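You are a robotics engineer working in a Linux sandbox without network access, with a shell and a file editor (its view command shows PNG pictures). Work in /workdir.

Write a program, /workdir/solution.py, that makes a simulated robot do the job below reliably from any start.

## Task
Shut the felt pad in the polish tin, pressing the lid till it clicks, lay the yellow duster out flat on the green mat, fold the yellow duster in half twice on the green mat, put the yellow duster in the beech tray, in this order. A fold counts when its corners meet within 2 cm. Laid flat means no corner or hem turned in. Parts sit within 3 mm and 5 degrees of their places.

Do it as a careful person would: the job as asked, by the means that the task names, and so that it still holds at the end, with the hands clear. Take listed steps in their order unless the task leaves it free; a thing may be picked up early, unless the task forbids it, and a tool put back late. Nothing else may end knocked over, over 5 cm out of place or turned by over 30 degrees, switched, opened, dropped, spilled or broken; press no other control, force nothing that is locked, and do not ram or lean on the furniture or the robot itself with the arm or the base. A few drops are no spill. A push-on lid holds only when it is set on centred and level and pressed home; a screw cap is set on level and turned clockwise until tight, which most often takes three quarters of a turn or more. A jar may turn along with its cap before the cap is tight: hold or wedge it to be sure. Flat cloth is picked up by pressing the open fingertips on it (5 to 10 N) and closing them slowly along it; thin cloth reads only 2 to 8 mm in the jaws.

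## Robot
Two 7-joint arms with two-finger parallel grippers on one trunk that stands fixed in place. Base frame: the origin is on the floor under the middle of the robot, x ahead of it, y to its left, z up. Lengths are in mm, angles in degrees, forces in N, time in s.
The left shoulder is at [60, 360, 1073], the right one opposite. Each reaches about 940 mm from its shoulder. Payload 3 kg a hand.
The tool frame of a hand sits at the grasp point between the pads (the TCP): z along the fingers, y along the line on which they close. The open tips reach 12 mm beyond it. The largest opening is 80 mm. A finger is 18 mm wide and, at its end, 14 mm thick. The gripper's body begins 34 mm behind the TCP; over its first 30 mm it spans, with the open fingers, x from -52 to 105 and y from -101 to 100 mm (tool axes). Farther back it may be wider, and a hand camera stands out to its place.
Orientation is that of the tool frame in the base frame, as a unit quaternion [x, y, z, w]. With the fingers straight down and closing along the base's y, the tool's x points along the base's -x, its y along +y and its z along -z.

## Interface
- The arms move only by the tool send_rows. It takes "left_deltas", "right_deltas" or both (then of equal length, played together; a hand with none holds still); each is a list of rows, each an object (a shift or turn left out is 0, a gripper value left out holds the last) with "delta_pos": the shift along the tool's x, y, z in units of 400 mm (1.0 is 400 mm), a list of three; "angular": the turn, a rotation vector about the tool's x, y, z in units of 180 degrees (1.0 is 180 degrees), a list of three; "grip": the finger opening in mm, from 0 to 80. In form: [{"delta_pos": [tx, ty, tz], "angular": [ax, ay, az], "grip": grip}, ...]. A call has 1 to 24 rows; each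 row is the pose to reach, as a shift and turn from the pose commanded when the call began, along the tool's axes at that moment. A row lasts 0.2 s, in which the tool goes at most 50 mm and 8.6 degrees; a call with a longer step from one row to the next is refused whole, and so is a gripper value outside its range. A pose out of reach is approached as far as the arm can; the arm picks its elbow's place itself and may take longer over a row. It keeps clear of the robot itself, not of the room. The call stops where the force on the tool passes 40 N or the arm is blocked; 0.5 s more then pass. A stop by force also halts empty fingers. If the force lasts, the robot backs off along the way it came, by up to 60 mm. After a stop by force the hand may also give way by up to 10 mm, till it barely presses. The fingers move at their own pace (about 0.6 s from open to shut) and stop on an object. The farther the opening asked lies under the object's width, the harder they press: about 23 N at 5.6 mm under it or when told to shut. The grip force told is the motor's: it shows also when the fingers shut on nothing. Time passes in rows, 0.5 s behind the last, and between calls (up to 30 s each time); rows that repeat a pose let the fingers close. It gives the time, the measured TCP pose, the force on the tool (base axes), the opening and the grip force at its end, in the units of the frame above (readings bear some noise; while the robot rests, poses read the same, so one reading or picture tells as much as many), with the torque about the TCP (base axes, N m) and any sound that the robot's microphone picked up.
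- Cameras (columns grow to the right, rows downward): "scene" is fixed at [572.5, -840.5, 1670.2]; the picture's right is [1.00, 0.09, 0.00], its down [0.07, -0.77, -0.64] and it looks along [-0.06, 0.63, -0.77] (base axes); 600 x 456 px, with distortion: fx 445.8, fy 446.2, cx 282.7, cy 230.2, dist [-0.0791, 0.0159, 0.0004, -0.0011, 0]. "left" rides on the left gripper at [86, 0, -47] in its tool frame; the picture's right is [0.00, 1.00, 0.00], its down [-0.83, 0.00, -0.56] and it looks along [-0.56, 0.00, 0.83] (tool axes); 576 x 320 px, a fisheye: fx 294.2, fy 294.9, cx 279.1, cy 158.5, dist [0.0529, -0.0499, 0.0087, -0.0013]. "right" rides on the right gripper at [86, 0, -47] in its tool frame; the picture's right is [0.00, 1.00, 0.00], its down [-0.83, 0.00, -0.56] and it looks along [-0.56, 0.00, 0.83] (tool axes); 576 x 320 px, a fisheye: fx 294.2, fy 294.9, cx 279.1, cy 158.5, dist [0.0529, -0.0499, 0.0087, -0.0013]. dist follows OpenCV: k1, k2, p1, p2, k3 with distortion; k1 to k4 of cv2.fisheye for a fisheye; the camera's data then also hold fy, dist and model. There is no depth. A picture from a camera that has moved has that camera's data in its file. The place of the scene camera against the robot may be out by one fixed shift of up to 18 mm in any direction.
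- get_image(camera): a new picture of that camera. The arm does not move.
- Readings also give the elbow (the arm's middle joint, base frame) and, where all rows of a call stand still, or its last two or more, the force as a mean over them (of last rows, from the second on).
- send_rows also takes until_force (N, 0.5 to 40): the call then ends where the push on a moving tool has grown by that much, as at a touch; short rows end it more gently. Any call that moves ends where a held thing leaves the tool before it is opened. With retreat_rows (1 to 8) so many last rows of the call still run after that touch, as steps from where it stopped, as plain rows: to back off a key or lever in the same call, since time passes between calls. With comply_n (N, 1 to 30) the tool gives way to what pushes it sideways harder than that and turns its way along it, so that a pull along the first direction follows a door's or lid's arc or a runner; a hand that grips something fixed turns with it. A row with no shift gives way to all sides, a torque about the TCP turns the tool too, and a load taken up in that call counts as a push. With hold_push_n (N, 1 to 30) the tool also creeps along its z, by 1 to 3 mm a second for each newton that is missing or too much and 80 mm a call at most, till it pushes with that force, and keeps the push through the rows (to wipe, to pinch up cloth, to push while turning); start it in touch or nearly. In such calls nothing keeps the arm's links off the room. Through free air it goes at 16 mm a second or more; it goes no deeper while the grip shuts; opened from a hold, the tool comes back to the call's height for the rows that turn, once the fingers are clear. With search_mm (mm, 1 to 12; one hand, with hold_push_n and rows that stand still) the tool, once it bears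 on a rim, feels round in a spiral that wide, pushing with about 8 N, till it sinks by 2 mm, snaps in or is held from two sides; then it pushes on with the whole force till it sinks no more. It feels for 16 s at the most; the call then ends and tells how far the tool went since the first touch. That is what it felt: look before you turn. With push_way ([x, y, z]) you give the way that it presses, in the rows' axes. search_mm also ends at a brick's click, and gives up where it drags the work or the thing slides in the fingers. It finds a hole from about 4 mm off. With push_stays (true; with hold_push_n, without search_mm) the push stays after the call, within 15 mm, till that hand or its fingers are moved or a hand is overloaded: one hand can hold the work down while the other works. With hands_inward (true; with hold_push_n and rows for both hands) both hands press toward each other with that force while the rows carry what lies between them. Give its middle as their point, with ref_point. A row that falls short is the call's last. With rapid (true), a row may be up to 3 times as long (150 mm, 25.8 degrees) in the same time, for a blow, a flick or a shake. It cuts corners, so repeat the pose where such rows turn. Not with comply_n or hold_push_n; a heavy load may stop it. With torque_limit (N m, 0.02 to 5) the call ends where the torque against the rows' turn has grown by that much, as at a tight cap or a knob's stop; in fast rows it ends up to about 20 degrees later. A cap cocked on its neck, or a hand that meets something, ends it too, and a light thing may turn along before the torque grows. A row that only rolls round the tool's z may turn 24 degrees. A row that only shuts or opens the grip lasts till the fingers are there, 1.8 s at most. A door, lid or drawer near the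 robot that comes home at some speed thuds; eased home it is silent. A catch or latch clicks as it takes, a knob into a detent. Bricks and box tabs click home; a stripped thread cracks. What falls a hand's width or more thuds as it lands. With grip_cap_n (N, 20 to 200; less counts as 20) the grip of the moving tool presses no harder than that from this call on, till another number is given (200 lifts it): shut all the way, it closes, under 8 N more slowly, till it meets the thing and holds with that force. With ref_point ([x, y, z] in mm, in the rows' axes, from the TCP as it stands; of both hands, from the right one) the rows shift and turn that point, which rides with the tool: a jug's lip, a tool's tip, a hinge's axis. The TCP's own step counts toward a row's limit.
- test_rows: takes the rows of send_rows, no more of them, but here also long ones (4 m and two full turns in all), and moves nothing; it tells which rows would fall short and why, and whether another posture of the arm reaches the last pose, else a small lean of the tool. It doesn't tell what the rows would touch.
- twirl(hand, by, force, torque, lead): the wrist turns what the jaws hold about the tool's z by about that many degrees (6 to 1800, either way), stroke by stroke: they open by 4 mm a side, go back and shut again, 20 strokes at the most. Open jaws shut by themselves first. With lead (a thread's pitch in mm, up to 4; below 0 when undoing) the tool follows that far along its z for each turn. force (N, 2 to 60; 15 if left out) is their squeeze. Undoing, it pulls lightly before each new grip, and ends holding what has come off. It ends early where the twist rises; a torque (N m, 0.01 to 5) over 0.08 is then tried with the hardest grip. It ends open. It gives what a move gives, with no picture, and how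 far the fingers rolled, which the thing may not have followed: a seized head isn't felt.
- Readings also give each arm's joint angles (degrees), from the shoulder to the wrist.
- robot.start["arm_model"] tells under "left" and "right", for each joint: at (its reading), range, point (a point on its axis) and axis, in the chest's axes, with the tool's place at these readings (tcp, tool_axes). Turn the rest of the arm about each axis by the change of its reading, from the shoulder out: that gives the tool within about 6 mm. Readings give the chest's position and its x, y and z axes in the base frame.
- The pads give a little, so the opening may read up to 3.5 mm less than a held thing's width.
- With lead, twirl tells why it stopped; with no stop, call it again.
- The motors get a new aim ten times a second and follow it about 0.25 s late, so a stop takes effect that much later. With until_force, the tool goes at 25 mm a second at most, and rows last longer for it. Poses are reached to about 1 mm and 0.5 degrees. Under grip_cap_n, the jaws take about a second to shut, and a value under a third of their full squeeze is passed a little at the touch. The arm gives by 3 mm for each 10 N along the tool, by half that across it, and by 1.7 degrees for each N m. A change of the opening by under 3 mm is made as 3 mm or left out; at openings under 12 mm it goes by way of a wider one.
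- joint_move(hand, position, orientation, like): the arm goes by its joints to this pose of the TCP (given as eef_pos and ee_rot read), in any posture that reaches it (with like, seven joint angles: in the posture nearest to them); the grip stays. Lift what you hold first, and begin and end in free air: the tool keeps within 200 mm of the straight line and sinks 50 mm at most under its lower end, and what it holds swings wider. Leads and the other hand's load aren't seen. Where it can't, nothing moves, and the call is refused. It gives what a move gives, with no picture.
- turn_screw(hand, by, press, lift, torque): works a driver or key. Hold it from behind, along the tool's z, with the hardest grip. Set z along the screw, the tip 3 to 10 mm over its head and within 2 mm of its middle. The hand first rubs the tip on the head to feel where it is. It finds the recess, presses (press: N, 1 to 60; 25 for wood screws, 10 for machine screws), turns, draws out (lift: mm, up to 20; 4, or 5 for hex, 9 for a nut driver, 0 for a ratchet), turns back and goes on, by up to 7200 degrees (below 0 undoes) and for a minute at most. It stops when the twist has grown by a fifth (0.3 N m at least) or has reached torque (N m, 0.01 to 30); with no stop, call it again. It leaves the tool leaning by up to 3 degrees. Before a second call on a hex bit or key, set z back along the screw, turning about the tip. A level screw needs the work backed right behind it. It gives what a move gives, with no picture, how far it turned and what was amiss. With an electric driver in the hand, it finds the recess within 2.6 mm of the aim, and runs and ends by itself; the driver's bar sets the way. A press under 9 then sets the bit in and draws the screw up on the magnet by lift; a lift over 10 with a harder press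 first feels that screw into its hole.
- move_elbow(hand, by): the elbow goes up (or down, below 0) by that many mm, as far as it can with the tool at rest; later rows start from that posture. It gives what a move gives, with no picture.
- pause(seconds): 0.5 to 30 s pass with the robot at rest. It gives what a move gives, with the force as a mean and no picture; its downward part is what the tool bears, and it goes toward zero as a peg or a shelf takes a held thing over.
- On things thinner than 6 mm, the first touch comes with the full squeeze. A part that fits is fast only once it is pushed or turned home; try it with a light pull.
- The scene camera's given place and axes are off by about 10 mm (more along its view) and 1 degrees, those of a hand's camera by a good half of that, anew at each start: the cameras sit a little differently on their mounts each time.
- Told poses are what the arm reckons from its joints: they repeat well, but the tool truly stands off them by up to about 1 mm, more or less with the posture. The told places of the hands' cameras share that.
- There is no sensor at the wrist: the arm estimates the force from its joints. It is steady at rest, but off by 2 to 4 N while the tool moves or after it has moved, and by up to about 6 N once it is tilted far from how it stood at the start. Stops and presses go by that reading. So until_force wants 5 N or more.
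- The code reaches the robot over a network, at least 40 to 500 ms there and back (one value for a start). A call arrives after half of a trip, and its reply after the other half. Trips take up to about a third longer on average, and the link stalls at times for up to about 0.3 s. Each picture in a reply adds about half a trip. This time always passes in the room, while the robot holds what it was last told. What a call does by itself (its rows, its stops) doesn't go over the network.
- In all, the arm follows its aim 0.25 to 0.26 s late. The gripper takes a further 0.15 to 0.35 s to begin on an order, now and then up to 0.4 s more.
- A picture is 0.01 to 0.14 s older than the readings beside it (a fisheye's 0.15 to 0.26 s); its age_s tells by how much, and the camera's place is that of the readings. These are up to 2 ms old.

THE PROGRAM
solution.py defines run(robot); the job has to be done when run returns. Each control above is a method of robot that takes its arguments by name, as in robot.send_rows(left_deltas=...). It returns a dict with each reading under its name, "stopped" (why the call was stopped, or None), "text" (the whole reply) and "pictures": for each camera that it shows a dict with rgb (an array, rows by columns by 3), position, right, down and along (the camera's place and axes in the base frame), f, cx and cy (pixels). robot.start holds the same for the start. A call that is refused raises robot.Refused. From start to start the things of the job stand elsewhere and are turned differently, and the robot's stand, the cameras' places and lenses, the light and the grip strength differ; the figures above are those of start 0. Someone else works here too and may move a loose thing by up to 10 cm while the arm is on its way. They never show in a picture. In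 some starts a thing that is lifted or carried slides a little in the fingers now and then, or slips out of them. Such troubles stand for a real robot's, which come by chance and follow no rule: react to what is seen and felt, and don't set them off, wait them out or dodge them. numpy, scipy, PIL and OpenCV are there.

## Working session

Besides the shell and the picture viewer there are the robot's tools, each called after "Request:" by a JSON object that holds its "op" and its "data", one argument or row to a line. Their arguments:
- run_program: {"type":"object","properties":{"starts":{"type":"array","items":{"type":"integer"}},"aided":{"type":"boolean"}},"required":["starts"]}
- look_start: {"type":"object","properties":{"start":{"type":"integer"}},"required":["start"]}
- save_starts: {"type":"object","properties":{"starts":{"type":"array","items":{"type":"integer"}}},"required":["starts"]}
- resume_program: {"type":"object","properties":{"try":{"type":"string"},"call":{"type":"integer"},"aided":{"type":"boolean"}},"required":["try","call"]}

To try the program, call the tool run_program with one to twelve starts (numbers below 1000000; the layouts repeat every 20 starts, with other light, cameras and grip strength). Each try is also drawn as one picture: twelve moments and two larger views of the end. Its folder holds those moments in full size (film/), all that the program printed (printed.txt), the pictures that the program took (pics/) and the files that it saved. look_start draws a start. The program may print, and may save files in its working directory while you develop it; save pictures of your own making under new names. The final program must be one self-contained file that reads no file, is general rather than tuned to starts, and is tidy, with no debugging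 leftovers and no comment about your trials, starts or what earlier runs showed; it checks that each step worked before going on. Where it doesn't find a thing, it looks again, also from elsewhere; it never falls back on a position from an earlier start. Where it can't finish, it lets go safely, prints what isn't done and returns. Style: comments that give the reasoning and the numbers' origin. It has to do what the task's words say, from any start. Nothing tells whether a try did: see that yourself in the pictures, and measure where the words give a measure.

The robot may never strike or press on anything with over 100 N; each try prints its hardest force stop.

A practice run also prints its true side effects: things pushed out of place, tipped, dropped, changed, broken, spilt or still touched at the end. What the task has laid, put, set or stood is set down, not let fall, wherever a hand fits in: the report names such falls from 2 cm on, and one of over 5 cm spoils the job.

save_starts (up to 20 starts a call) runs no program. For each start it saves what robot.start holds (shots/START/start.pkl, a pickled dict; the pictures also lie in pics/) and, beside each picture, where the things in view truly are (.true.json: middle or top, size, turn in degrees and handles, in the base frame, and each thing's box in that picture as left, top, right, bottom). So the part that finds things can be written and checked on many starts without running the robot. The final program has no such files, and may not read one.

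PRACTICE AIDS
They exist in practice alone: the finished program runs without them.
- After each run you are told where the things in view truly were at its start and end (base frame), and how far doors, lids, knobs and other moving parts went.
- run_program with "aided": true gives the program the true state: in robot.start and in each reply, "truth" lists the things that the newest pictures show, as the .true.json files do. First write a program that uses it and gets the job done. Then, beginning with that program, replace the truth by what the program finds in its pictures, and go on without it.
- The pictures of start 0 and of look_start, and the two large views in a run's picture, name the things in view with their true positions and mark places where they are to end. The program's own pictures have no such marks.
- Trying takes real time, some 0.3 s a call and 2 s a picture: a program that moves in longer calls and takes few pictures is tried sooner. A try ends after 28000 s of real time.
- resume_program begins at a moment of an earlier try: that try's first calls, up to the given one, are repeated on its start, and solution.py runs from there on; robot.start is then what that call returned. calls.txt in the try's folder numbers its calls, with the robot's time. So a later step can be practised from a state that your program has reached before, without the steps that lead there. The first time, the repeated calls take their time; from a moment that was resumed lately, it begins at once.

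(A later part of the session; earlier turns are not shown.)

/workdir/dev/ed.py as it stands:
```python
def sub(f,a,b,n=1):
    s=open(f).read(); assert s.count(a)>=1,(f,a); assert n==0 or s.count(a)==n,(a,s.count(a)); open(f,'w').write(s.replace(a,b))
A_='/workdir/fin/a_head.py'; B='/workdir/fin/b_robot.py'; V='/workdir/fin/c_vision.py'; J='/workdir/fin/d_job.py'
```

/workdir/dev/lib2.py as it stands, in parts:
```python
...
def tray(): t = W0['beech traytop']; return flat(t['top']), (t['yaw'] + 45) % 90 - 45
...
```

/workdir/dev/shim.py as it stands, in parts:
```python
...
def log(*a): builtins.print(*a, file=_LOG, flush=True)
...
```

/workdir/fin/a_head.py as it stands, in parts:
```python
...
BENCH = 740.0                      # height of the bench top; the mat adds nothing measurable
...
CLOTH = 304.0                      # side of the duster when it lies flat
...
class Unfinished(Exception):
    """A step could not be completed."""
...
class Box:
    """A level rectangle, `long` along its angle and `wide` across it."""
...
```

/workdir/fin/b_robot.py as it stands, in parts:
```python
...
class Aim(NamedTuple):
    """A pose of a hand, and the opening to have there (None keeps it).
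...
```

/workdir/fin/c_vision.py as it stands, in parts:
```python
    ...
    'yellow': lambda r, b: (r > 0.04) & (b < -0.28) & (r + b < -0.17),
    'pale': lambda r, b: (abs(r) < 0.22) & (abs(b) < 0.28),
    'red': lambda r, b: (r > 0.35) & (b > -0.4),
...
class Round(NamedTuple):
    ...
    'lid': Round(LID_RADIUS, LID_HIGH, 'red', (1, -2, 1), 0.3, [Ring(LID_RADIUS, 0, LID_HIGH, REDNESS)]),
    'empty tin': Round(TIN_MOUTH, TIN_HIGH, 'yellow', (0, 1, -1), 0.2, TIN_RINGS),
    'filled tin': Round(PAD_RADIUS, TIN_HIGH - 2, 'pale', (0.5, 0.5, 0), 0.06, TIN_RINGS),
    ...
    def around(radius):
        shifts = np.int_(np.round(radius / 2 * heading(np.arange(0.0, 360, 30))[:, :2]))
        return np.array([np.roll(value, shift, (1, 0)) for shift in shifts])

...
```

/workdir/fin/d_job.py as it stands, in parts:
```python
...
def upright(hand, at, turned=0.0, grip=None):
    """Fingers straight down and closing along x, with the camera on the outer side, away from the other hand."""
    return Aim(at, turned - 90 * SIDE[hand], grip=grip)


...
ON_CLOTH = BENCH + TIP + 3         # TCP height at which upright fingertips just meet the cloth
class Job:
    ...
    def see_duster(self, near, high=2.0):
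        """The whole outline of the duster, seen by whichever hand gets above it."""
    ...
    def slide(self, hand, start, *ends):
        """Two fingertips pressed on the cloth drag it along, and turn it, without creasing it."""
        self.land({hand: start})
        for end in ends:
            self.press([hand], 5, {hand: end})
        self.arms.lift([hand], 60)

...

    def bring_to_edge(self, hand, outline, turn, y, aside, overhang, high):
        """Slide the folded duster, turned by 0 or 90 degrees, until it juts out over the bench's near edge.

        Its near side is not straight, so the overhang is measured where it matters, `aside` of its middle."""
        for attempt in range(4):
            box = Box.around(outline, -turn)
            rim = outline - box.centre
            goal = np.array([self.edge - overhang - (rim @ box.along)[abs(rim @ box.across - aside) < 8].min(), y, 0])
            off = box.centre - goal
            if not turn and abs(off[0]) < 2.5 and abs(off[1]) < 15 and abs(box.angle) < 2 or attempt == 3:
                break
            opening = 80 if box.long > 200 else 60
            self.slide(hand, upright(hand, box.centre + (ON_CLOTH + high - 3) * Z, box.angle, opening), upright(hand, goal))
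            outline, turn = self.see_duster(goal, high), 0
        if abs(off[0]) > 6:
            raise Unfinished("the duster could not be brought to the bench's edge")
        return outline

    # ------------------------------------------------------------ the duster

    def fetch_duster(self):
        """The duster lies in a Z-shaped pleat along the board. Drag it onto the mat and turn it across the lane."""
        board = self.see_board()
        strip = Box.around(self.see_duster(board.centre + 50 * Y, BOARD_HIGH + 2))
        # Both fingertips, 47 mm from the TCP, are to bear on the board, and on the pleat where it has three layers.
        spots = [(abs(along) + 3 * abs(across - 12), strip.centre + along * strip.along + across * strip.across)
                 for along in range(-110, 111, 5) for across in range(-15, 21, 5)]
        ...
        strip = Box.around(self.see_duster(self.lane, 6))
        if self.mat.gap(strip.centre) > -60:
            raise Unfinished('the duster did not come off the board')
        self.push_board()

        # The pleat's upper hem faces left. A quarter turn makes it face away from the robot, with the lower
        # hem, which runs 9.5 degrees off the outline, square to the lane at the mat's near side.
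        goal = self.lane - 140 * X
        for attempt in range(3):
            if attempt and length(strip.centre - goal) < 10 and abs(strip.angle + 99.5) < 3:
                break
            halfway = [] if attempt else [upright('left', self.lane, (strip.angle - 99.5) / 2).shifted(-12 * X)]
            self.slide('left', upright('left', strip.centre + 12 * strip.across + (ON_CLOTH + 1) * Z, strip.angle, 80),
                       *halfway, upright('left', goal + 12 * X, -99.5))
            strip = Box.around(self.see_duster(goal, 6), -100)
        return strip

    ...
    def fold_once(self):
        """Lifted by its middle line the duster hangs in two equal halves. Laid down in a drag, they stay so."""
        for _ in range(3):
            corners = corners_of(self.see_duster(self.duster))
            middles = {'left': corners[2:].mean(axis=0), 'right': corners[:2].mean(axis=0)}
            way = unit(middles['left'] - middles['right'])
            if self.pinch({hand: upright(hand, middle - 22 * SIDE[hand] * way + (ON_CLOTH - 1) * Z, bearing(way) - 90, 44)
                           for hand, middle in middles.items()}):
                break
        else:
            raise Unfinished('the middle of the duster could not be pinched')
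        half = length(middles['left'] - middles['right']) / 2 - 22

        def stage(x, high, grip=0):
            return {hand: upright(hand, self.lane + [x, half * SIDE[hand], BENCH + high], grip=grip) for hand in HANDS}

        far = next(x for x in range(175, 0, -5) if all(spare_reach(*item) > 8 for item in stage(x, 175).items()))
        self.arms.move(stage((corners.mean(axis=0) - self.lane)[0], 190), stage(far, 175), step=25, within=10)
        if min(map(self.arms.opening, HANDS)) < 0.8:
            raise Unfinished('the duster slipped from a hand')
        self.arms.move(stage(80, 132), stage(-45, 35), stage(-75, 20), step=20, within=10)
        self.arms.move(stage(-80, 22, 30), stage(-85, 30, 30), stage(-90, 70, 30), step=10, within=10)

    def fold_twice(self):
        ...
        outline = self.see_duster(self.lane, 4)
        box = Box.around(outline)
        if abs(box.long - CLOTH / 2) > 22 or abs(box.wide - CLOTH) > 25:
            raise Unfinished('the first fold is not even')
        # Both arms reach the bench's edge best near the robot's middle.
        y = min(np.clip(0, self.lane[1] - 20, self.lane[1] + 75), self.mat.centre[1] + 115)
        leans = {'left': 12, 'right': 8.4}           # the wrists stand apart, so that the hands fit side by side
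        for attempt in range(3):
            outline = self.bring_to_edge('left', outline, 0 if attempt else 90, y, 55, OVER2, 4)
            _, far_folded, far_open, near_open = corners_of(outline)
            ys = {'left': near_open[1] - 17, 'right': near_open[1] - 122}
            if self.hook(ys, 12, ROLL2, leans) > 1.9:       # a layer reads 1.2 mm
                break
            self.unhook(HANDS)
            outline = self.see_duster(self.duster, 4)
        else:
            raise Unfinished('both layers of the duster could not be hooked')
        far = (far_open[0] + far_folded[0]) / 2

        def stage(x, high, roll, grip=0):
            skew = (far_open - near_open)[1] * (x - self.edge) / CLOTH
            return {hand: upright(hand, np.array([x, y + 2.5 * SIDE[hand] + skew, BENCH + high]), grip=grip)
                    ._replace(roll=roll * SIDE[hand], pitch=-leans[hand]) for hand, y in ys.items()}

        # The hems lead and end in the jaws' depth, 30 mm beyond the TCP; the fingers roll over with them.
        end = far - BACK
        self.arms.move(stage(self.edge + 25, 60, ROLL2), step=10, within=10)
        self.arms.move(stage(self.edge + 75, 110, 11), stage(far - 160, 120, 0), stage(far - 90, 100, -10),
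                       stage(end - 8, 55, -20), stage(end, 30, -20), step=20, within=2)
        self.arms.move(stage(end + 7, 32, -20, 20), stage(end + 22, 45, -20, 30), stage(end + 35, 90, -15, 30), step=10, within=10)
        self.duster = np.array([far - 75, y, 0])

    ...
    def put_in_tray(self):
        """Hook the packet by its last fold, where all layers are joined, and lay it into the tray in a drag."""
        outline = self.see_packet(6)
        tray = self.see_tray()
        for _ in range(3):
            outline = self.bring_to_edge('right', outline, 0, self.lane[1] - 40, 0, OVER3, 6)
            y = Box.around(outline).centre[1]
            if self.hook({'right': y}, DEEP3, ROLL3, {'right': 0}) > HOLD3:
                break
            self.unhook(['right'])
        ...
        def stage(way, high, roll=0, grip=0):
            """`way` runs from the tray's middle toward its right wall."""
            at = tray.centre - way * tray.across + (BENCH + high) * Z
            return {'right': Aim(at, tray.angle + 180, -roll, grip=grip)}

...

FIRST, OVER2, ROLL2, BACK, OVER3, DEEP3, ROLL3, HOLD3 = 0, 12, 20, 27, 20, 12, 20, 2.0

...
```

```bash
cd /workdir && python - <<'E'
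exec(open('/workdir/dev/ed.py').read())
sub(V,"""    'pale': lambda""","""    'amber': lambda r, b: (r > 0.12) & (b < -0.25),
    'pale': lambda""")
sub(V,"TIN_HIGH, 'yellow', (","TIN_HIGH, 'amber', (")
E
for s in 0 9 12 17 18; do echo S$s; grep "PIC p3[4-9]\|PIC p40" runs/036_start$s/log.txt | cut -d' ' -f3,5- | cut -c1-150; done; grep -n -A22 "PIC p38" runs/036_start12/log.txt | cut -c1-200; ls runs/036_start12 runs/036_start12/film | head -30
```

```text
S0
p34_lay_flat-see_duster ([[395, 51, 741], [693, 60, 741], [684, -250, 741], [393, -252, 741]], 0.96, 755.0)
p35_lay_flat-see_duster ([[391, 56, 741], [693, 59, 741], [693, -253, 741], [390, -250, 741]], 1.0, 749.0)
p36_fold_once-see_duster ([[385, 75, 741], [688, 77, 741], [685, -232, 741], [385, -229, 741]], 0.99, 750.0)
p37_fold_twice-see_duster ([[589, 80, 741], [592, 83, 743], [599, -230, 743], [596, -226, 741]], 0.52, 757.0)
p38_bring_to_edge-see_duster ([[300, 72, 741], [293, 72, 740], [602, 69, 743], [599, 67, 741]], 0.52, 757.0)
p39_see_packet-see_duster ([[587, 66, 749], [602, 65, 748], [595, 81, 741], [598, 68, 741]], 0.28, 768.0)
p40__nip_version-see_tray ([[587, 66, 749], [602, 65, 748], [595, 81, 741], [598, 68, 741]], 0.28, 768.0)
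S9
p34_lay_flat-see_duster ([[493, 37, 741], [766, 20, 741], [744, -273, 741], [448, -247, 741]], 0.88, 768.0)
p35_lay_flat-see_duster ([[484, 49, 741], [775, 13, 741], [756, -286, 741], [451, -254, 741]], 0.97, 761.0)
p36_fold_once-see_duster ([[484, 49, 741], [775, 13, 741], [756, -286, 741], [451, -254, 741]], 0.97, 761.0)
p37_fold_twice-see_duster ([[641, 27, 741], [644, 23, 744], [639, -282, 743], [633, -280, 741]], 0.52, 757.0)
p38_bring_to_edge-see_duster ([[341, 14, 741], [344, 16, 744], [649, 14, 743], [647, 8, 741]], 0.52, 757.0)
p39_see_packet-see_duster ([[648, 9, 745], [650, 10, 743], [643, 17, 743], [643, 9, 741]], 0.26, 766.0)
p40__nip_version-see_tray ([[648, 9, 745], [650, 10, 743], [643, 17, 743], [643, 9, 741]], 0.26, 766.0)
S12
p34_lay_flat-see_duster ([[437, 91, 741], [735, 110, 741], [739, -198, 741], [448, -207, 741]], 0.97, 756.0)
p35_lay_flat-see_duster ([[432, 95, 741], [737, 107, 741], [751, -200, 741], [448, -207, 741]], 1.0, 746.0)
p36_fold_once-see_duster ([[434, 124, 741], [740, 123, 741], [738, -183, 741], [439, -177, 741]], 0.99, 747.0)
p37_fold_twice-see_duster ([[641, 129, 741], [646, 126, 743], [649, -183, 742], [642, -177, 741]], 0.51, 757.0)
p38_bring_to_edge-see_duster ([[340, 72, 741], [343, 77, 743], [650, 72, 742], [644, 65, 741]], 0.52, 757.0)
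p39_see_packet-see_duster ([[645, 65, 748], [649, 67, 744], [643, 81, 742], [641, 70, 741]], 0.28, 763.0)
p40__nip_version-see_tray ([[645, 65, 748], [649, 67, 744], [643, 81, 742], [641, 70, 741]], 0.28, 763.0)
S17
p34_lay_flat-see_duster ([[432, 197, 741], [728, 212, 741], [727, -96, 742], [434, -104, 741]], 0.99, 753.0)
p35_lay_flat-see_duster ([[426, 201, 741], [729, 211, 741], [736, -100, 741], [433, -104, 741]], 1.0, 747.0)
p36_fold_once-see_duster ([[432, 221, 741], [736, 221, 741], [731, -87, 741], [430, -81, 741]], 0.99, 748.0)
p37_fold_twice-see_duster ([[639, 227, 741], [640, 227, 743], [642, -83, 743], [638, -80, 741]], 0.51, 756.0)
p38_bring_to_edge-see_duster ([[342, 123, 741], [342, 124, 743], [650, 119, 743], [646, 116, 741]], 0.52, 756.0)
p39_see_packet-see_duster ([[648, 115, 748], [653, 115, 744], [643, 128, 743], [641, 122, 741]], 0.27, 763.0)
p40_put_in_tray-see_tray ([[648, 115, 748], [653, 115, 744], [643, 128, 743], [641, 122, 741]], 0.27, 763.0)
S18
p34_lay_flat-see_duster ([[439, 92, 741], [736, 112, 741], [733, -194, 741], [443, -209, 741]], 0.97, 754.0)
p35_lay_flat-see_duster ([[439, 92, 741], [736, 112, 741], [733, -194, 741], [443, -209, 741]], 0.97, 754.0)
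p36_lay_flat-see_duster ([[431, 100, 741], [735, 110, 741], [744, -199, 741], [438, -206, 741]], 0.99, 747.0)
p37_fold_once-see_duster ([[431, 100, 741], [735, 110, 741], [744, -199, 741], [438, -206, 741]], 0.99, 747.0)
p38_fold_twice-see_duster ([[639, 124, 741], [644, 124, 743], [651, -187, 743], [649, -184, 741]], 0.51, 757.0)
p39_bring_to_edge-see_duster ([[342, 70, 741], [342, 75, 742], [650, 73, 743], [648, 71, 741]], 0.52, 757.0)
p40_see_packet-see_duster ([[650, 65, 748], [656, 68, 746], [649, 78, 743], [647, 76, 741]], 0.27, 761.0)
177:#215 PIC p38_bring_to_edge-see_duster left ([[340, 72, 741], [343, 77, 743], [650, 72, 742], [644, 65, 741]], 0.52, 757.0)
178-#216 t=362.8 hook/fly n=5  l [472.3, 101.6, 960.1] F[0, 0, 1] o79.6   
179-#218 t=368.9 hook/fly n=9  r [473.5, -84.0, 960.4] F[-1, 0, 0] o30.3   
180-#220 t=373.2 fold_twice/hook n=4  l [420.2, 64.1, 832.5] F[0, 0, 2] o67.7 r [420.0, -45.0, 833.4] F[0, 3, 1] o68.2   
181-#221 t=375.4 fold_twice/hook n=7  l [346.6, 64.9, 750.8] F[0, 0, 1] o67.7 r [347.0, -45.6, 750.9] F[0, 2, 2] o68.2   
182-#222 t=377.6 fold_twice/hook n=7  l [372.2, 64.2, 750.7] F[0, 0, -1] o67.7 r [371.9, -45.3, 750.7] F[0, 2, 1] o68.2   
183-#223 t=380.4 fold_twice/hook n=10  l [384.7, 63.1, 773.4] F[0, 0, -1] o67.7 r [384.0, -44.8, 773.1] F[-1, 3, 0] o68.2   
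184-#224 t=384.1 fold_twice/hook n=14 {'grip_cap_n': 40} l [355.0, 64.2, 763.4] F[3, -1, 3] o2.6 r [355.2, -45.1, 762.9] F[2, 3, 0] o2.6   
185-#225 t=385.9 fold_twice n=5  l [371.8, 63.2, 799.5] F[0, 0, 0] o2.6 r [372.5, -46.9, 800.0] F[-1, 2, 1] o2.6   
186-#226 t=390.3 fold_twice n=18  l [621.7, 57.9, 769.4] F[-1, 0, 0] o2.7 r [620.9, -53.0, 770.0] F[-1, 2, 1] o2.6   
187-#227 t=392.7 fold_twice n=8  l [655.8, 56.1, 830.0] F[0, 0, 1] o29.8 r [656.7, -54.2, 829.8] F[0, 1, -1] o29.6   
188-VARIANT (25, -5)
189-#228 t=394.1 fly/rise n=2  r [655.5, -54.8, 880.2] F[-1, 2, -1] o29.6   
190-#229 t=397.1 stand_aside/fly n=11  r [481.1, -399.5, 1010.0] F[0, 1, 1] o29.6   
191-#230 t=398.3 fly/rise n=2  l [655.7, 55.6, 880.8] F[0, 0, -5] o29.8   
192-#231 t=400.6 see_duster/fly n=7  l [572.8, 1.0, 1109.4] F[1, -1, 0] o80.1   
193-#233 PIC p39_see_packet-see_duster left ([[645, 65, 748], [649, 67, 744], [643, 81, 742], [641, 70, 741]], 0.28, 763.0)
194-#234 t=404.3 stand_aside/fly n=5  l [479.5, 74.8, 1010.5] F[1, -1, 1] o80.1   
195-#235 t=406.9 see_tray/fly n=9  r [490.6, -326.5, 1110.2] F[0, 1, -1] o80.1   
196-#237 PIC p40__nip_version-see_tray right ([[645, 65, 748], [649, 67, 744], [643, 81, 742], [641, 70, 741]], 0.28, 763.0)
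197-#238 t=413.9 _nip_version/fly n=14  r [508.8, -27.3, 897.2] F[0, 0, 2] o33.3   ['right hand out of reach, approached as far as the arm can: row 14 (row 14: the arm would meet the other arm; short 
198-#239 t=414.9 _nip_version/fly n=2  r [509.2, -27.8, 897.1] F[1, 0, 2] o33.3   ['right hand out of reach, approached as far as the arm can: row 1 (row 1: the arm would meet the other arm; short by 
199-#240 t=415.9 _nip_version/fly n=2  r [509.6, -27.8, 897.1] F[1, 0, 2] o33.3   ['right hand out of reach, approached as far as the arm can: row 1 (row 1: the arm would meet the other arm; short by 
runs/036_start12:
calls.txt
film
film.png
log.txt
p01_survey.pkl
p02_survey.pkl
p03_survey.pkl
p04_survey.pkl
p05_survey.pkl
p06_survey.pkl
p07_survey.pkl
p08_survey.pkl
p09_survey.pkl
p10_survey.pkl
p11_survey.pkl
p12_survey.pkl
p13_put_pad_in_tin-see_tray.pkl
p14_put_pad_in_tin-seek.pkl
p15_put_pad_in_tin-seek.pkl
p16_put_pad_in_tin-seek.pkl
p17_approach-close_look.pkl
p18_approach-close_look.pkl
p19_put_pad_in_tin-try_pad.pkl
p20_try_pad-close_look.pkl
p21_approach-close_look.pkl
p22_approach-close_look.pkl
p23_try_lid-close_look.pkl
p24_make_room-see_board.pkl
p25_make_room-see_tray.pkl
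```

```bash
cd /workdir && python - <<'E'
exec(open('/workdir/dev/ed.py').read())
s=open(J).read()
a=s.index("    def bring_to_edge("); b=s.index("    # ------------------------------------------------------------ the duster")
s=s[:a]+'''    def bring_to_edge(self, hand, outline, turn, y, aside, overhang, high):
        """Slide the folded duster, turning it anticlockwise, until it juts out over the bench's near edge.

        Its near side is not straight, so the overhang is measured where it matters, `aside` of its middle.
        Returns the outline and by how much the overhang is too large."""
        for attempt in range(4):
            box = Box.around(outline, -turn)
            rim = outline - box.centre
            goal = np.array([self.edge - overhang - (rim @ box.along)[abs(rim @ box.across - aside) < 8].min(), y, 0])
            off = goal - box.centre
            # Slack in the cloth swallows small slides, so each further one has more leeway.
            if not turn and -2.5 - attempt < off[0] < 2.5 + 2 * attempt and abs(off[1]) < 15 and abs(box.angle) < 2 + attempt / 2:
                return outline, off[0]
            start = max(0, turn - 90)              # a half turn is shared between both ends of the wrist's range
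            self.slide(hand, upright(hand, box.centre + (ON_CLOTH + high - 3) * Z, box.angle + start, 80 if box.long > 200 else 60),
                       upright(hand, goal, start))
            outline, turn = self.see_duster(goal, high), 0
        raise Unfinished("the duster could not be brought to the bench's edge")

'''+s[b:]
open(J,'w').write(s)
sub(J,"        for attempt in range(4):\n            box = Box.around(outline, -turn)","        for attempt in range(5):\n            box = Box.around(outline, -turn)")
sub(J,"outline = self.bring_to_edge('left', outline, 0 if attempt else 90, y, 55, OVER2, 4)","outline, excess = self.bring_to_edge('left', outline, 0 if attempt else 90, y, 55, OVER2, 4)")
sub(J,"skew = (far_open - near_open)[1] * (x - self.edge) / CLOTH","skew = ((far_open - near_open)[1] + 8) * (x - self.edge) / CLOTH       # lifting swings the far end 8 mm to the left")
sub(J,"end = far - BACK","end = far - BACK - excess")
sub(J,'''        """Hook the packet by its last fold, where all layers are joined, and lay it into the tray in a drag."""''',
'''        """Hook the packet by its four hems, so that the corners cannot part, and lay it into the tray in a drag."""''')
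sub(J,"""        for _ in range(3):
            outline = self.bring_to_edge('right', outline, 0, self.lane[1] - 40, 0, OVER3, 6)
            y = Box.around(outline).centre[1]
""","""        for attempt in range(3):
            outline, _ = self.bring_to_edge('right', outline, 0 if attempt else 180, self.lane[1] - 40, -ASIDE3, OVER3, 6)
            y = Box.around(outline).centre[1] - ASIDE3
""")
sub(J,"at = tray.centre - way * tray.across + (BENCH + high) * Z\n            return {'right': Aim(at, tray.angle + 180","at = tray.centre - way * tray.across + 0.7 * ASIDE3 * tray.along + (BENCH + high) * Z\n            return {'right': Aim(at, tray.angle + 180")
sub(J,"FIRST, OVER2, ROLL2, BACK, OVER3, DEEP3, ROLL3, HOLD3 = 0, 12, 20, 27, 20, 12, 20, 2.0","FIRST, OVER2, ROLL2, BACK, OVER3, DEEP3, ROLL3, HOLD3, ASIDE3 = 0, 12, 20, 30, 20, 12, 20, 2.0, 0")
E
cat > dev/var.py <<'E'

_put0 = Job.put_in_tray
def _put(self):
    global OVER3, ASIDE3
    t = [t for t in SPY.start['truth'] if t['name'] == 'polish tin'][0]['centre']
    OVER3, ASIDE3 = VARIANTS.get((int(t[0]), int(t[1])), (20, 0)); log('VARIANT', OVER3, ASIDE3)
    _put0(self)
Job.put_in_tray = _put
VARIANTS = {(829, -361): (20, 0), (684, -244): (20, 30), (648, -237): (15, 0), (797, -227): (15, 30), (658, -255): (20, 0), (825, -203): (20, 30), (669, -341): (15, 0), (580, -451): (15, 30), (742, -420): (20, 0), (648, -216): (20, 30), (813, -56): (20, 0), (766, -279): (20, 30)}
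E
sh dev/mk.sh fin/a_head.py fin/b_robot.py fin/c_vision.py fin/d_job.py dev/shim.py dev/var.py
```

```text
(no output)
```

Request:
{"op": "run_program", "data": {
  "starts": [0,1,2,3,8,9,12,13,15,16,17,18],
  "aided": true
}}

```text
start 0: the program ran to its end; ended at 508 s after 246 calls; force stops 0; side effects: none; picture: runs/037_start0/film.png
truly, at the start (base frame, mm): polish tin middle [829.0, -361.0, 760.0], turned -110.0 degrees; felt pad middle [713.0, -320.0, 749.0], turned -162.0 degrees; red tin lid middle [707.0, -504.0, 748.0], turned 170.0 degrees; yellow duster middle [519.0, 266.0, 761.0], its own corners [[399.0, 205.0, 761.0], [348.0, 266.0, 761.0], [641.0, 329.0, 749.0], [691.0, 262.0, 761.0]], 37% lying open; green mat top [538.0, -50.0, 740.0], turned -90.0 degrees; beech tray top [441.0, -396.0, 746.0], turned -89.0 degrees; polished walnut board middle [527.0, 191.0, 750.0], turned -87.0 degrees; raised ash panel middle [563.0, 435.0, 808.0], turned -90.0 degrees; raised ash panel middle [633.0, 435.0, 808.0], turned -90.0 degrees; beech tray middle [441.0, -396.0, 753.0], turned -89.0 degrees
truly, at the end (base frame, mm): polish tin middle [835.0, -368.0, 760.0], turned -109.0 degrees; red tin lid middle [835.0, -368.0, 778.0], turned 174.0 degrees; yellow duster middle [440.0, -428.0, 752.0], its own corners [[513.0, -487.0, 753.0], [513.0, -501.0, 752.0], [519.0, -503.0, 747.0], [504.0, -505.0, 747.0]], 27% lying open; green mat top [538.0, -50.0, 740.0], turned -90.0 degrees; beech tray top [441.0, -396.0, 746.0], turned -89.0 degrees; polished walnut board middle [527.0, 191.0, 750.0], turned -87.0 degrees; raised ash panel middle [563.0, 435.0, 808.0], turned -90.0 degrees; oak end rail middle [418.0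, 410.0, 750.0], turned -91.0 degrees; raised ash panel middle [633.0, 435.0, 808.0], turned -90.0 degrees; oak double grooved rail middle [418.0, 480.0, 750.0], turned -88.0 degrees; beech tray middle [441.0, -396.0, 753.0], turned -89.0 degrees; oak end rail middle [418.0, 550.0, 750.0], turned -85.0 degrees
Done.

start 1: the program ran to its end; ended at 439 s after 282 calls; force stops 0; side effects: none; picture: runs/037_start1/film.png
truly, at the start (base frame, mm): polish tin middle [684.0, -244.0, 760.0], turned 18.0 degrees; felt pad middle [670.0, -432.0, 749.0], turned -178.0 degrees; red tin lid middle [686.0, -353.0, 748.0], turned 117.0 degrees; yellow duster middle [523.0, 222.0, 765.0], its own corners [[390.0, 195.0, 761.0], [358.0, 270.0, 761.0], [658.0, 253.0, 774.0], [687.0, 171.0, 761.0]], 37% lying open; green mat top [488.0, 0.0, 740.0], turned -90.0 degrees; beech tray top [422.0, -323.0, 746.0], turned -76.0 degrees; polished walnut board middle [523.0, 223.0, 750.0], turned -103.0 degrees; beech tray middle [422.0, -323.0, 753.0], turned -76.0 degrees; raised ash panel middle [513.0, 485.0, 808.0], turned -90.0 degrees; raised ash panel middle [583.0, 485.0, 808.0], turned -90.0 degrees; oak end rail middle [368.0, 460.0, 750.0], turned -91.0 degrees
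truly, at the end (base frame, mm): polish tin middle [685.0, -244.0, 760.0], turned 19.0 degrees; red tin lid middle [685.0, -244.0, 778.0], turned 118.0 degrees; yellow duster middle [419.0, -350.0, 755.0], its own corners [[503.0, -410.0, 762.0], [503.0, -412.0, 761.0], [500.0, -417.0, 749.0], [489.0, -410.0, 747.0]], 25% lying open; green mat top [488.0, 0.0, 740.0], turned -90.0 degrees; beech tray top [423.0, -322.0, 746.0], turned -76.0 degrees; polished walnut board middle [521.0, 248.0, 750.0], turned -97.0 degrees; raised ash panel middle [513.0, 485.0, 808.0], turned -90.0 degrees; raised ash panel middle [583.0, 485.0, 808.0], turned -90.0 degrees; oak end rail middle [368.0, 460.0, 750.0], turned -91.0 degrees; beech tray middle [423.0, -322.0, 753.0], turned -76.0 degrees; oak double grooved rail middle [368.0, 530.0, 750.0], turned -88.0 degrees; oak end rail middle [368.0, 600.0, 750.0], turned -85.0 degrees
Done.

start 2: the program ran to its end; ended at 534 s after 293 calls; force stops 0; side effects: none; picture: runs/037_start2/film.png
truly, at the start (base frame, mm): polish tin middle [648.0, -237.0, 760.0], turned -177.0 degrees; felt pad middle [789.0, -361.0, 749.0], turned 129.0 degrees; red tin lid middle [789.0, -214.0, 748.0], turned 75.0 degrees; yellow duster middle [517.0, 312.0, 758.0], its own corners [[400.0, 253.0, 743.0], [348.0, 319.0, 741.0], [640.0, 371.0, 746.0], [684.0, 299.0, 744.0]], 36% lying open; green mat top [538.0, 0.0, 740.0], turned -90.0 degrees; beech tray top [462.0, -288.0, 746.0], turned -80.0 degrees; polished walnut board middle [607.0, 222.0, 750.0], turned -108.0 degrees; beech tray middle [462.0, -288.0, 753.0], turned -80.0 degrees; raised ash panel middle [563.0, 485.0, 808.0], turned -90.0 degrees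; raised ash panel middle [633.0, 485.0, 808.0], turned -90.0 degrees; oak end rail middle [418.0, 460.0, 750.0], turned -91.0 degrees; oak double grooved rail middle [418.0, 530.0, 750.0], turned -88.0 degrees
truly, at the end (base frame, mm): polish tin middle [651.0, -237.0, 760.0], turned -177.0 degrees; red tin lid middle [651.0, -237.0, 778.0], turned 76.0 degrees; yellow duster middle [459.0, -318.0, 752.0], its own corners [[541.0, -372.0, 752.0], [542.0, -378.0, 750.0], [544.0, -387.0, 749.0], [533.0, -384.0, 747.0]], 27% lying open; green mat top [538.0, 0.0, 740.0], turned -90.0 degrees; beech tray top [461.0, -288.0, 746.0], turned -80.0 degrees; polished walnut board middle [608.0, 255.0, 750.0], turned -100.0 degrees; raised ash panel middle [563.0, 485.0, 808.0], turned -90.0 degrees; oak end rail middle [418.0, 460.0, 750.0], turned -91.0 degrees; raised ash panel middle [633.0, 485.0, 808.0], turned -90.0 degrees; beech tray middle [461.0, -288.0, 753.0], turned -80.0 degrees; oak double grooved rail middle [418.0, 530.0, 750.0], turned -88.0 degrees; oak end rail middle [418.0, 600.0, 750.0], turned -85.0 degrees
Done.

start 3: the program ran to its end; ended at 522 s after 338 calls; force stops 0; side effects: none; picture: runs/037_start3/film.png
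truly, at the start (base frame, mm): polish tin middle [797.0, -227.0, 760.0], turned -96.0 degrees; felt pad middle [684.0, -434.0, 749.0], turned 109.0 degrees; red tin lid middle [732.0, -544.0, 748.0], turned -136.0 degrees; yellow duster middle [570.0, 139.0, 765.0], its own corners [[476.0, 42.0, 761.0], [407.0, 86.0, 761.0], [665.0, 239.0, 774.0], [735.0, 188.0, 761.0]], 38% lying open; green mat top [538.0, -100.0, 740.0], turned -90.0 degrees; beech tray top [509.0, -421.0, 746.0], turned -93.0 degrees; beech tray middle [509.0, -421.0, 753.0], turned -93.0 degrees; polished walnut board middle [570.0, 139.0, 750.0], turned -69.0 degrees; oak end rail middle [418.0, 360.0, 750.0], turned -91.0 degrees
truly, at the end (base frame, mm): polish tin middle [800.0, -226.0, 760.0], turned -97.0 degrees; red tin lid middle [800.0, -226.0, 778.0], turned -143.0 degrees; yellow duster middle [519.0, -420.0, 755.0], its own corners [[543.0, -275.0, 769.0], [563.0, -455.0, 753.0], [565.0, -524.0, 747.0], [551.0, -515.0, 747.0]], 31% lying open; green mat top [538.0, -100.0, 740.0], turned -90.0 degrees; beech tray top [510.0, -421.0, 746.0], turned -93.0 degrees; raised ash panel middle [563.0, 385.0, 808.0], turned -90.0 degrees; raised ash panel middle [633.0, 385.0, 808.0], turned -90.0 degrees; oak end rail middle [418.0, 360.0, 750.0], turned -91.0 degrees; oak double grooved rail middle [418.0, 430.0, 750.0], turned -88.0 degrees; oak end rail middle [418.0, 500.0, 750.0], turned -85.0 degrees; polished walnut board middle [568.0, 166.0, 750.0], turned -76.0 degrees; beech tray middle [510.0, -421.0, 753.0], turned -93.0 degrees
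Stopped: the duster does not lie in even quarters. Not done: put it in the tray, put back what was moved aside.

start 8: the program ran to its end; ended at 428 s after 274 calls; force stops 0; side effects: none; picture: runs/037_start8/film.png
truly, at the start (base frame, mm): polish tin middle [658.0, -255.0, 760.0], turned 92.0 degrees; felt pad middle [835.0, -171.0, 749.0], turned -136.0 degrees; red tin lid middle [684.0, -372.0, 748.0], turned 119.0 degrees; yellow duster middle [527.0, 341.0, 765.0], its own corners [[409.0, 275.0, 761.0], [357.0, 336.0, 760.0], [647.0, 410.0, 774.0], [700.0, 341.0, 761.0]], 37% lying open; green mat top [538.0, 50.0, 740.0], turned -90.0 degrees; beech tray top [474.0, -224.0, 746.0], turned -101.0 degrees; beech tray middle [474.0, -224.0, 753.0], turned -101.0 degrees; polished walnut board middle [559.0, 340.0, 750.0], turned -97.0 degrees; raised ash panel middle [563.0, 535.0, 808.0], turned -90.0 degrees; oak end rail middle [418.0, 510.0, 750.0], turned -91.0 degrees; raised ash panel middle [633.0, 535.0, 808.0], turned -90.0 degrees
truly, at the end (base frame, mm): polish tin middle [659.0, -256.0, 760.0], turned 91.0 degrees; red tin lid middle [659.0, -256.0, 778.0], turned 116.0 degrees; yellow duster middle [461.0, -247.0, 752.0], its own corners [[520.0, -328.0, 754.0], [518.0, -328.0, 752.0], [514.0, -342.0, 748.0], [512.0, -333.0, 747.0]], 27% lying open; green mat top [538.0, 50.0, 740.0], turned -90.0 degrees; beech tray top [474.0, -226.0, 746.0], turned -101.0 degrees; polished walnut board middle [559.0, 340.0, 750.0], turned -97.0 degrees; raised ash panel middle [563.0, 535.0, 808.0], turned -90.0 degrees; raised ash panel middle [633.0, 535.0, 808.0], turned -90.0 degrees; oak end rail middle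 [418.0, 510.0, 750.0], turned -91.0 degrees; oak double grooved rail middle [418.0, 580.0, 750.0], turned -88.0 degrees; beech tray middle [474.0, -226.0, 753.0], turned -101.0 degrees; oak end rail middle [418.0, 650.0, 750.0], turned -85.0 degrees
Done.

start 9: the program ran to its end; ended at 500 s after 297 calls; force stops 0; side effects: none; picture: runs/037_start9/film.png
truly, at the start (base frame, mm): polish tin middle [825.0, -203.0, 760.0], turned 124.0 degrees; felt pad middle [877.0, -328.0, 749.0], turned 42.0 degrees; red tin lid middle [808.0, -505.0, 748.0], turned -78.0 degrees; yellow duster middle [567.0, 180.0, 759.0], its own corners [[451.0, 121.0, 741.0], [397.0, 184.0, 741.0], [690.0, 242.0, 772.0], [739.0, 171.0, 761.0]], 37% lying open; green mat top [588.0, -100.0, 740.0], turned -90.0 degrees; beech tray top [521.0, -360.0, 746.0], turned -72.0 degrees; polished walnut board middle [701.0, 149.0, 750.0], turned -95.0 degrees; beech tray middle [521.0, -360.0, 753.0], turned -72.0 degrees; raised ash panel middle [613.0, 385.0, 808.0], turned -90.0 degrees; raised ash panel middle [683.0, 385.0, 808.0], turned -90.0 degrees; oak end rail middle [468.0, 360.0, 750.0], turned -91.0 degrees
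truly, at the end (base frame, mm): polish tin middle [827.0, -202.0, 760.0], turned 121.0 degrees; red tin lid middle [827.0, -202.0, 778.0], turned -89.0 degrees; yellow duster middle [523.0, -383.0, 754.0], its own corners [[605.0, -443.0, 749.0], [603.0, -449.0, 749.0], [604.0, -450.0, 747.0], [597.0, -447.0, 747.0]], 25% lying open; green mat top [588.0, -100.0, 740.0], turned -90.0 degrees; beech tray top [520.0, -361.0, 746.0], turned -73.0 degrees; raised ash panel middle [613.0, 385.0, 808.0], turned -90.0 degrees; oak end rail middle [468.0, 360.0, 750.0], turned -91.0 degrees; oak double grooved rail middle [468.0, 430.0, 750.0], turned -88.0 degrees; raised ash panel middle [683.0, 385.0, 808.0], turned -90.0 degrees; oak end rail middle [468.0, 500.0, 750.0], turned -85.0 degrees; beech tray middle [520.0, -361.0, 753.0], turned -73.0 degrees; polished walnut board middle [701.0, 149.0, 750.0], turned -95.0 degrees
Trying again: the lid is not in the jaws.
Done.

start 12: the program ran to its end; ended at 498 s after 281 calls; force stops 0; side effects: none; picture: runs/037_start12/film.png
truly, at the start (base frame, mm): polish tin middle [669.0, -341.0, 760.0], turned -66.0 degrees; felt pad middle [711.0, -245.0, 749.0], turned 4.0 degrees; red tin lid middle [873.0, -263.0, 748.0], turned 30.0 degrees; yellow duster middle [575.0, 294.0, 764.0], its own corners [[454.0, 234.0, 761.0], [405.0, 297.0, 760.0], [698.0, 359.0, 764.0], [747.0, 288.0, 761.0]], 38% lying open; green mat top [588.0, 0.0, 740.0], turned -90.0 degrees; beech tray top [491.0, -263.0, 746.0], turned -92.0 degrees; polished walnut board middle [594.0, 247.0, 750.0], turned -95.0 degrees
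truly, at the end (base frame, mm): polish tin middle [670.0, -342.0, 760.0], turned -67.0 degrees; red tin lid middle [670.0, -342.0, 778.0], turned 34.0 degrees; yellow duster middle [492.0, -297.0, 753.0], its own corners [[557.0, -375.0, 760.0], [553.0, -377.0, 760.0], [553.0, -377.0, 747.0], [549.0, -372.0, 747.0]], 26% lying open; green mat top [588.0, 0.0, 740.0], turned -90.0 degrees; beech tray top [491.0, -264.0, 746.0], turned -92.0 degrees; polished walnut board middle [594.0, 247.0, 750.0], turned -95.0 degrees; raised ash panel middle [613.0, 485.0, 808.0], turned -90.0 degrees; oak end rail middle [468.0, 460.0, 750.0], turned -91.0 degrees; raised ash panel middle [683.0, 485.0, 808.0], turned -90.0 degrees; oak double grooved rail middle [468.0, 530.0, 750.0], turned -88.0 degrees; beech tray middle [491.0, -264.0, 753.0], turned -92.0 degrees; oak end rail middle [468.0, 600.0, 750.0], turned -85.0 degrees
Done.

start 13: the program ran to its end; ended at 437 s after 282 calls; force stops 0; side effects: none; picture: runs/037_start13/film.png
truly, at the start (base frame, mm): polish tin middle [580.0, -451.0, 760.0], turned 165.0 degrees; felt pad middle [788.0, -269.0, 749.0], turned -94.0 degrees; red tin lid middle [877.0, -367.0, 748.0], turned -45.0 degrees; yellow duster middle [579.0, 232.0, 765.0], its own corners [[457.0, 172.0, 761.0], [407.0, 235.0, 761.0], [701.0, 296.0, 774.0], [750.0, 225.0, 758.0]], 37% lying open; green mat top [588.0, -50.0, 740.0], turned -90.0 degrees; beech tray top [590.0, -268.0, 746.0], turned -90.0 degrees; beech tray middle [590.0, -268.0, 753.0], turned -90.0 degrees; polished walnut board middle [553.0, 268.0, 750.0], turned -90.0 degrees; raised ash panel middle [613.0, 435.0, 808.0], turned -90.0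 degrees; raised ash panel middle [683.0, 435.0, 808.0], turned -90.0 degrees; oak end rail middle [468.0, 410.0, 750.0], turned -91.0 degrees
truly, at the end (base frame, mm): polish tin middle [582.0, -451.0, 760.0], turned 165.0 degrees; red tin lid middle [582.0, -451.0, 778.0], turned -43.0 degrees; yellow duster middle [586.0, -287.0, 751.0], its own corners [[655.0, -365.0, 752.0], [654.0, -370.0, 751.0], [653.0, -365.0, 749.0], [649.0, -359.0, 747.0]], 27% lying open; green mat top [588.0, -50.0, 740.0], turned -90.0 degrees; beech tray top [591.0, -268.0, 746.0], turned -90.0 degrees; polished walnut board middle [553.0, 268.0, 750.0], turned -90.0 degrees; raised ash panel middle [613.0, 435.0, 808.0], turned -90.0 degrees; oak end rail middle [468.0, 410.0, 750.0], turned -91.0 degrees; raised ash panel middle [683.0, 435.0, 808.0], turned -90.0 degrees; oak double grooved rail middle [468.0, 480.0, 750.0], turned -88.0 degrees; beech tray middle [591.0, -268.0, 753.0], turned -90.0 degrees; oak end rail middle [468.0, 550.0, 750.0], turned -85.0 degrees
Done.

start 15: the program ran to its end; ended at 462 s after 304 calls; force stops 0; side effects: none; picture: runs/037_start15/film.png
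truly, at the start (base frame, mm): polish tin middle [742.0, -420.0, 760.0], turned 54.0 degrees; felt pad middle [679.0, -532.0, 749.0], turned -67.0 degrees; red tin lid middle [745.0, -298.0, 748.0], turned -9.0 degrees; yellow duster middle [474.0, 195.0, 761.0], its own corners [[357.0, 127.0, 761.0], [303.0, 185.0, 761.0], [592.0, 265.0, 748.0], [645.0, 203.0, 760.0]], 37% lying open; green mat top [488.0, -100.0, 740.0], turned -90.0 degrees; beech tray top [456.0, -313.0, 746.0], turned -101.0 degrees; polished walnut board middle [459.0, 125.0, 750.0], turned -84.0 degrees; raised ash panel middle [583.0, 385.0, 808.0], turned -90.0 degrees; raised ash panel middle [513.0, 385.0, 808.0], turned -90.0 degrees; beech tray middle [456.0, -313.0, 753.0], turned -101.0 degrees; oak end rail middle [368.0, 360.0, 750.0], turned -91.0 degrees
truly, at the end (base frame, mm): polish tin middle [745.0, -421.0, 760.0], turned 56.0 degrees; red tin lid middle [745.0, -421.0, 778.0], turned -7.0 degrees; yellow duster middle [435.0, -56.0, 746.0], its own corners [[345.0, -29.0, 741.0], [483.0, -3.0, 748.0], [548.0, 22.0, 741.0], [551.0, 8.0, 741.0]], 35% lying open; green mat top [488.0, -100.0, 740.0], turned -90.0 degrees; beech tray top [456.0, -314.0, 746.0], turned -101.0 degrees; polished walnut board middle [462.0, 141.0, 750.0], turned -87.0 degrees; raised ash panel middle [513.0, 385.0, 808.0], turned -90.0 degrees; beech tray middle [456.0, -314.0, 753.0], turned -101.0 degrees; raised ash panel middle [583.0, 385.0, 808.0], turned -90.0 degrees; oak end rail middle [368.0, 360.0, 750.0], turned -91.0 degrees; oak double grooved rail middle [368.0, 430.0, 750.0], turned -88.0 degrees
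Stopped: a place is out of reach. Not done: fold it again, put it in the tray, put back what was moved aside.
Trying again: a place is out of reach.
Trying again: a place is out of reach.

start 16: the program ran to its end; ended at 440 s after 275 calls; force stops 0; side effects: none; picture: runs/037_start16/film.png
truly, at the start (base frame, mm): polish tin middle [648.0, -216.0, 760.0], turned -13.0 degrees; felt pad middle [780.0, -264.0, 749.0], turned -86.0 degrees; red tin lid middle [673.0, -340.0, 748.0], turned -44.0 degrees; yellow duster middle [518.0, 284.0, 759.0], its own corners [[402.0, 223.0, 741.0], [348.0, 290.0, 741.0], [641.0, 346.0, 773.0], [689.0, 274.0, 761.0]], 37% lying open; green mat top [538.0, 0.0, 740.0], turned -90.0 degrees; beech tray top [455.0, -246.0, 746.0], turned -99.0 degrees; beech tray middle [455.0, -246.0, 753.0], turned -99.0 degrees; polished walnut board middle [660.0, 306.0, 750.0], turned -95.0 degrees; raised ash panel middle [563.0, 485.0, 808.0], turned -90.0 degrees; raised ash panel middle [633.0, 485.0, 808.0], turned -90.0 degrees; oak end rail middle [418.0, 460.0, 750.0], turned -91.0 degrees
truly, at the end (base frame, mm): polish tin middle [650.0, -215.0, 760.0], turned -13.0 degrees; red tin lid middle [650.0, -215.0, 778.0], turned -41.0 degrees; yellow duster middle [441.0, -274.0, 755.0], its own corners [[486.0, -363.0, 762.0], [483.0, -365.0, 763.0], [487.0, -364.0, 761.0], [478.0, -364.0, 751.0]], 25% lying open; green mat top [538.0, 0.0, 740.0], turned -90.0 degrees; beech tray top [454.0, -247.0, 746.0], turned -99.0 degrees; raised ash panel middle [563.0, 485.0, 808.0], turned -90.0 degrees; oak end rail middle [418.0, 460.0, 750.0], turned -91.0 degrees; raised ash panel middle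 [633.0, 485.0, 808.0], turned -90.0 degrees; polished walnut board middle [660.0, 306.0, 750.0], turned -95.0 degrees; oak double grooved rail middle [418.0, 530.0, 750.0], turned -88.0 degrees; beech tray middle [454.0, -247.0, 753.0], turned -99.0 degrees; oak end rail middle [418.0, 600.0, 750.0], turned -85.0 degrees
Done.

start 17: the program ran to its end; ended at 444 s after 299 calls; force stops 0; side effects: none; picture: runs/037_start17/film.png
truly, at the start (base frame, mm): polish tin middle [813.0, -56.0, 760.0], turned 124.0 degrees; felt pad middle [731.0, -191.0, 749.0], turned -73.0 degrees; red tin lid middle [673.0, -357.0, 748.0], turned 119.0 degrees; yellow duster middle [568.0, 391.0, 764.0], its own corners [[447.0, 329.0, 761.0], [397.0, 391.0, 761.0], [690.0, 456.0, 773.0], [740.0, 386.0, 761.0]], 38% lying open; green mat top [588.0, 100.0, 740.0], turned -90.0 degrees; beech tray top [522.0, -141.0, 746.0], turned -108.0 degrees; polished walnut board middle [573.0, 358.0, 750.0], turned -75.0 degrees; beech tray middle [522.0, -141.0, 753.0], turned -108.0 degrees; raised ash panel middle [613.0, 585.0, 808.0], turned -90.0 degrees; raised ash panel middle [683.0, 585.0, 808.0], turned -90.0 degrees; oak end rail middle [468.0, 560.0, 750.0], turned -91.0 degrees
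truly, at the end (base frame, mm): polish tin middle [816.0, -55.0, 760.0], turned 123.0 degrees; red tin lid middle [816.0, -55.0, 778.0], turned 116.0 degrees; yellow duster middle [513.0, -155.0, 757.0], its own corners [[556.0, -259.0, 755.0], [557.0, -259.0, 751.0], [565.0, -226.0, 747.0], [576.0, -122.0, 747.0]], 27% lying open; green mat top [588.0, 100.0, 740.0], turned -90.0 degrees; beech tray top [521.0, -140.0, 746.0], turned -108.0 degrees; polished walnut board middle [573.0, 367.0, 750.0], turned -77.0 degrees; raised ash panel middle [613.0, 585.0, 808.0], turned -90.0 degrees; oak end rail middle [468.0, 560.0, 750.0], turned -91.0 degrees; raised ash panel middle [683.0, 585.0, 808.0], turned -90.0 degrees; oak double grooved rail middle [468.0, 630.0, 750.0], turned -88.0 degrees; beech tray middle [521.0, -140.0, 753.0], turned -108.0 degrees; oak end rail middle [468.0, 700.0, 750.0], turned -85.0 degrees
Stopped: the duster does not lie in even quarters. Not done: put it in the tray, put back what was moved aside.

start 18: the program ran to its end; ended at 473 s after 276 calls; force stops 0; side effects: none; picture: runs/037_start18/film.png
truly, at the start (base frame, mm): polish tin middle [766.0, -279.0, 760.0], turned -110.0 degrees; felt pad middle [866.0, -290.0, 749.0], turned 103.0 degrees; red tin lid middle [770.0, -467.0, 748.0], turned -6.0 degrees; yellow duster middle [572.0, 242.0, 764.0], its own corners [[452.0, 181.0, 761.0], [408.0, 244.0, 743.0], [694.0, 308.0, 773.0], [744.0, 237.0, 761.0]], 37% lying open; green mat top [588.0, -50.0, 740.0], turned -90.0 degrees; beech tray top [537.0, -312.0, 746.0], turned -89.0 degrees; polished walnut board middle [618.0, 251.0, 750.0], turned -80.0 degrees; raised ash panel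 middle [613.0, 435.0, 808.0], turned -90.0 degrees; raised ash panel middle [683.0, 435.0, 808.0], turned -90.0 degrees; oak end rail middle [468.0, 410.0, 750.0], turned -91.0 degrees; oak double grooved rail middle [468.0, 480.0, 750.0], turned -88.0 degrees
truly, at the end (base frame, mm): polish tin middle [768.0, -278.0, 760.0], turned -110.0 degrees; red tin lid middle [768.0, -278.0, 778.0], turned -10.0 degrees; yellow duster middle [540.0, -329.0, 754.0], its own corners [[598.0, -413.0, 750.0], [592.0, -419.0, 750.0], [590.0, -419.0, 748.0], [585.0, -414.0, 747.0]], 25% lying open; green mat top [588.0, -50.0, 740.0], turned -90.0 degrees; beech tray top [539.0, -311.0, 746.0], turned -88.0 degrees; polished walnut board middle [618.0, 251.0, 750.0], turned -80.0 degrees; raised ash panel middle [613.0, 435.0, 808.0], turned -90.0 degrees; oak end rail middle [468.0, 410.0, 750.0], turned -91.0 degrees; raised ash panel middle [683.0, 435.0, 808.0], turned -90.0 degrees; oak double grooved rail middle [468.0, 480.0, 750.0], turned -88.0 degrees; beech tray middle [539.0, -311.0, 753.0], turned -88.0 degrees; oak end rail middle [468.0, 550.0, 750.0], turned -85.0 degrees
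Done.
```

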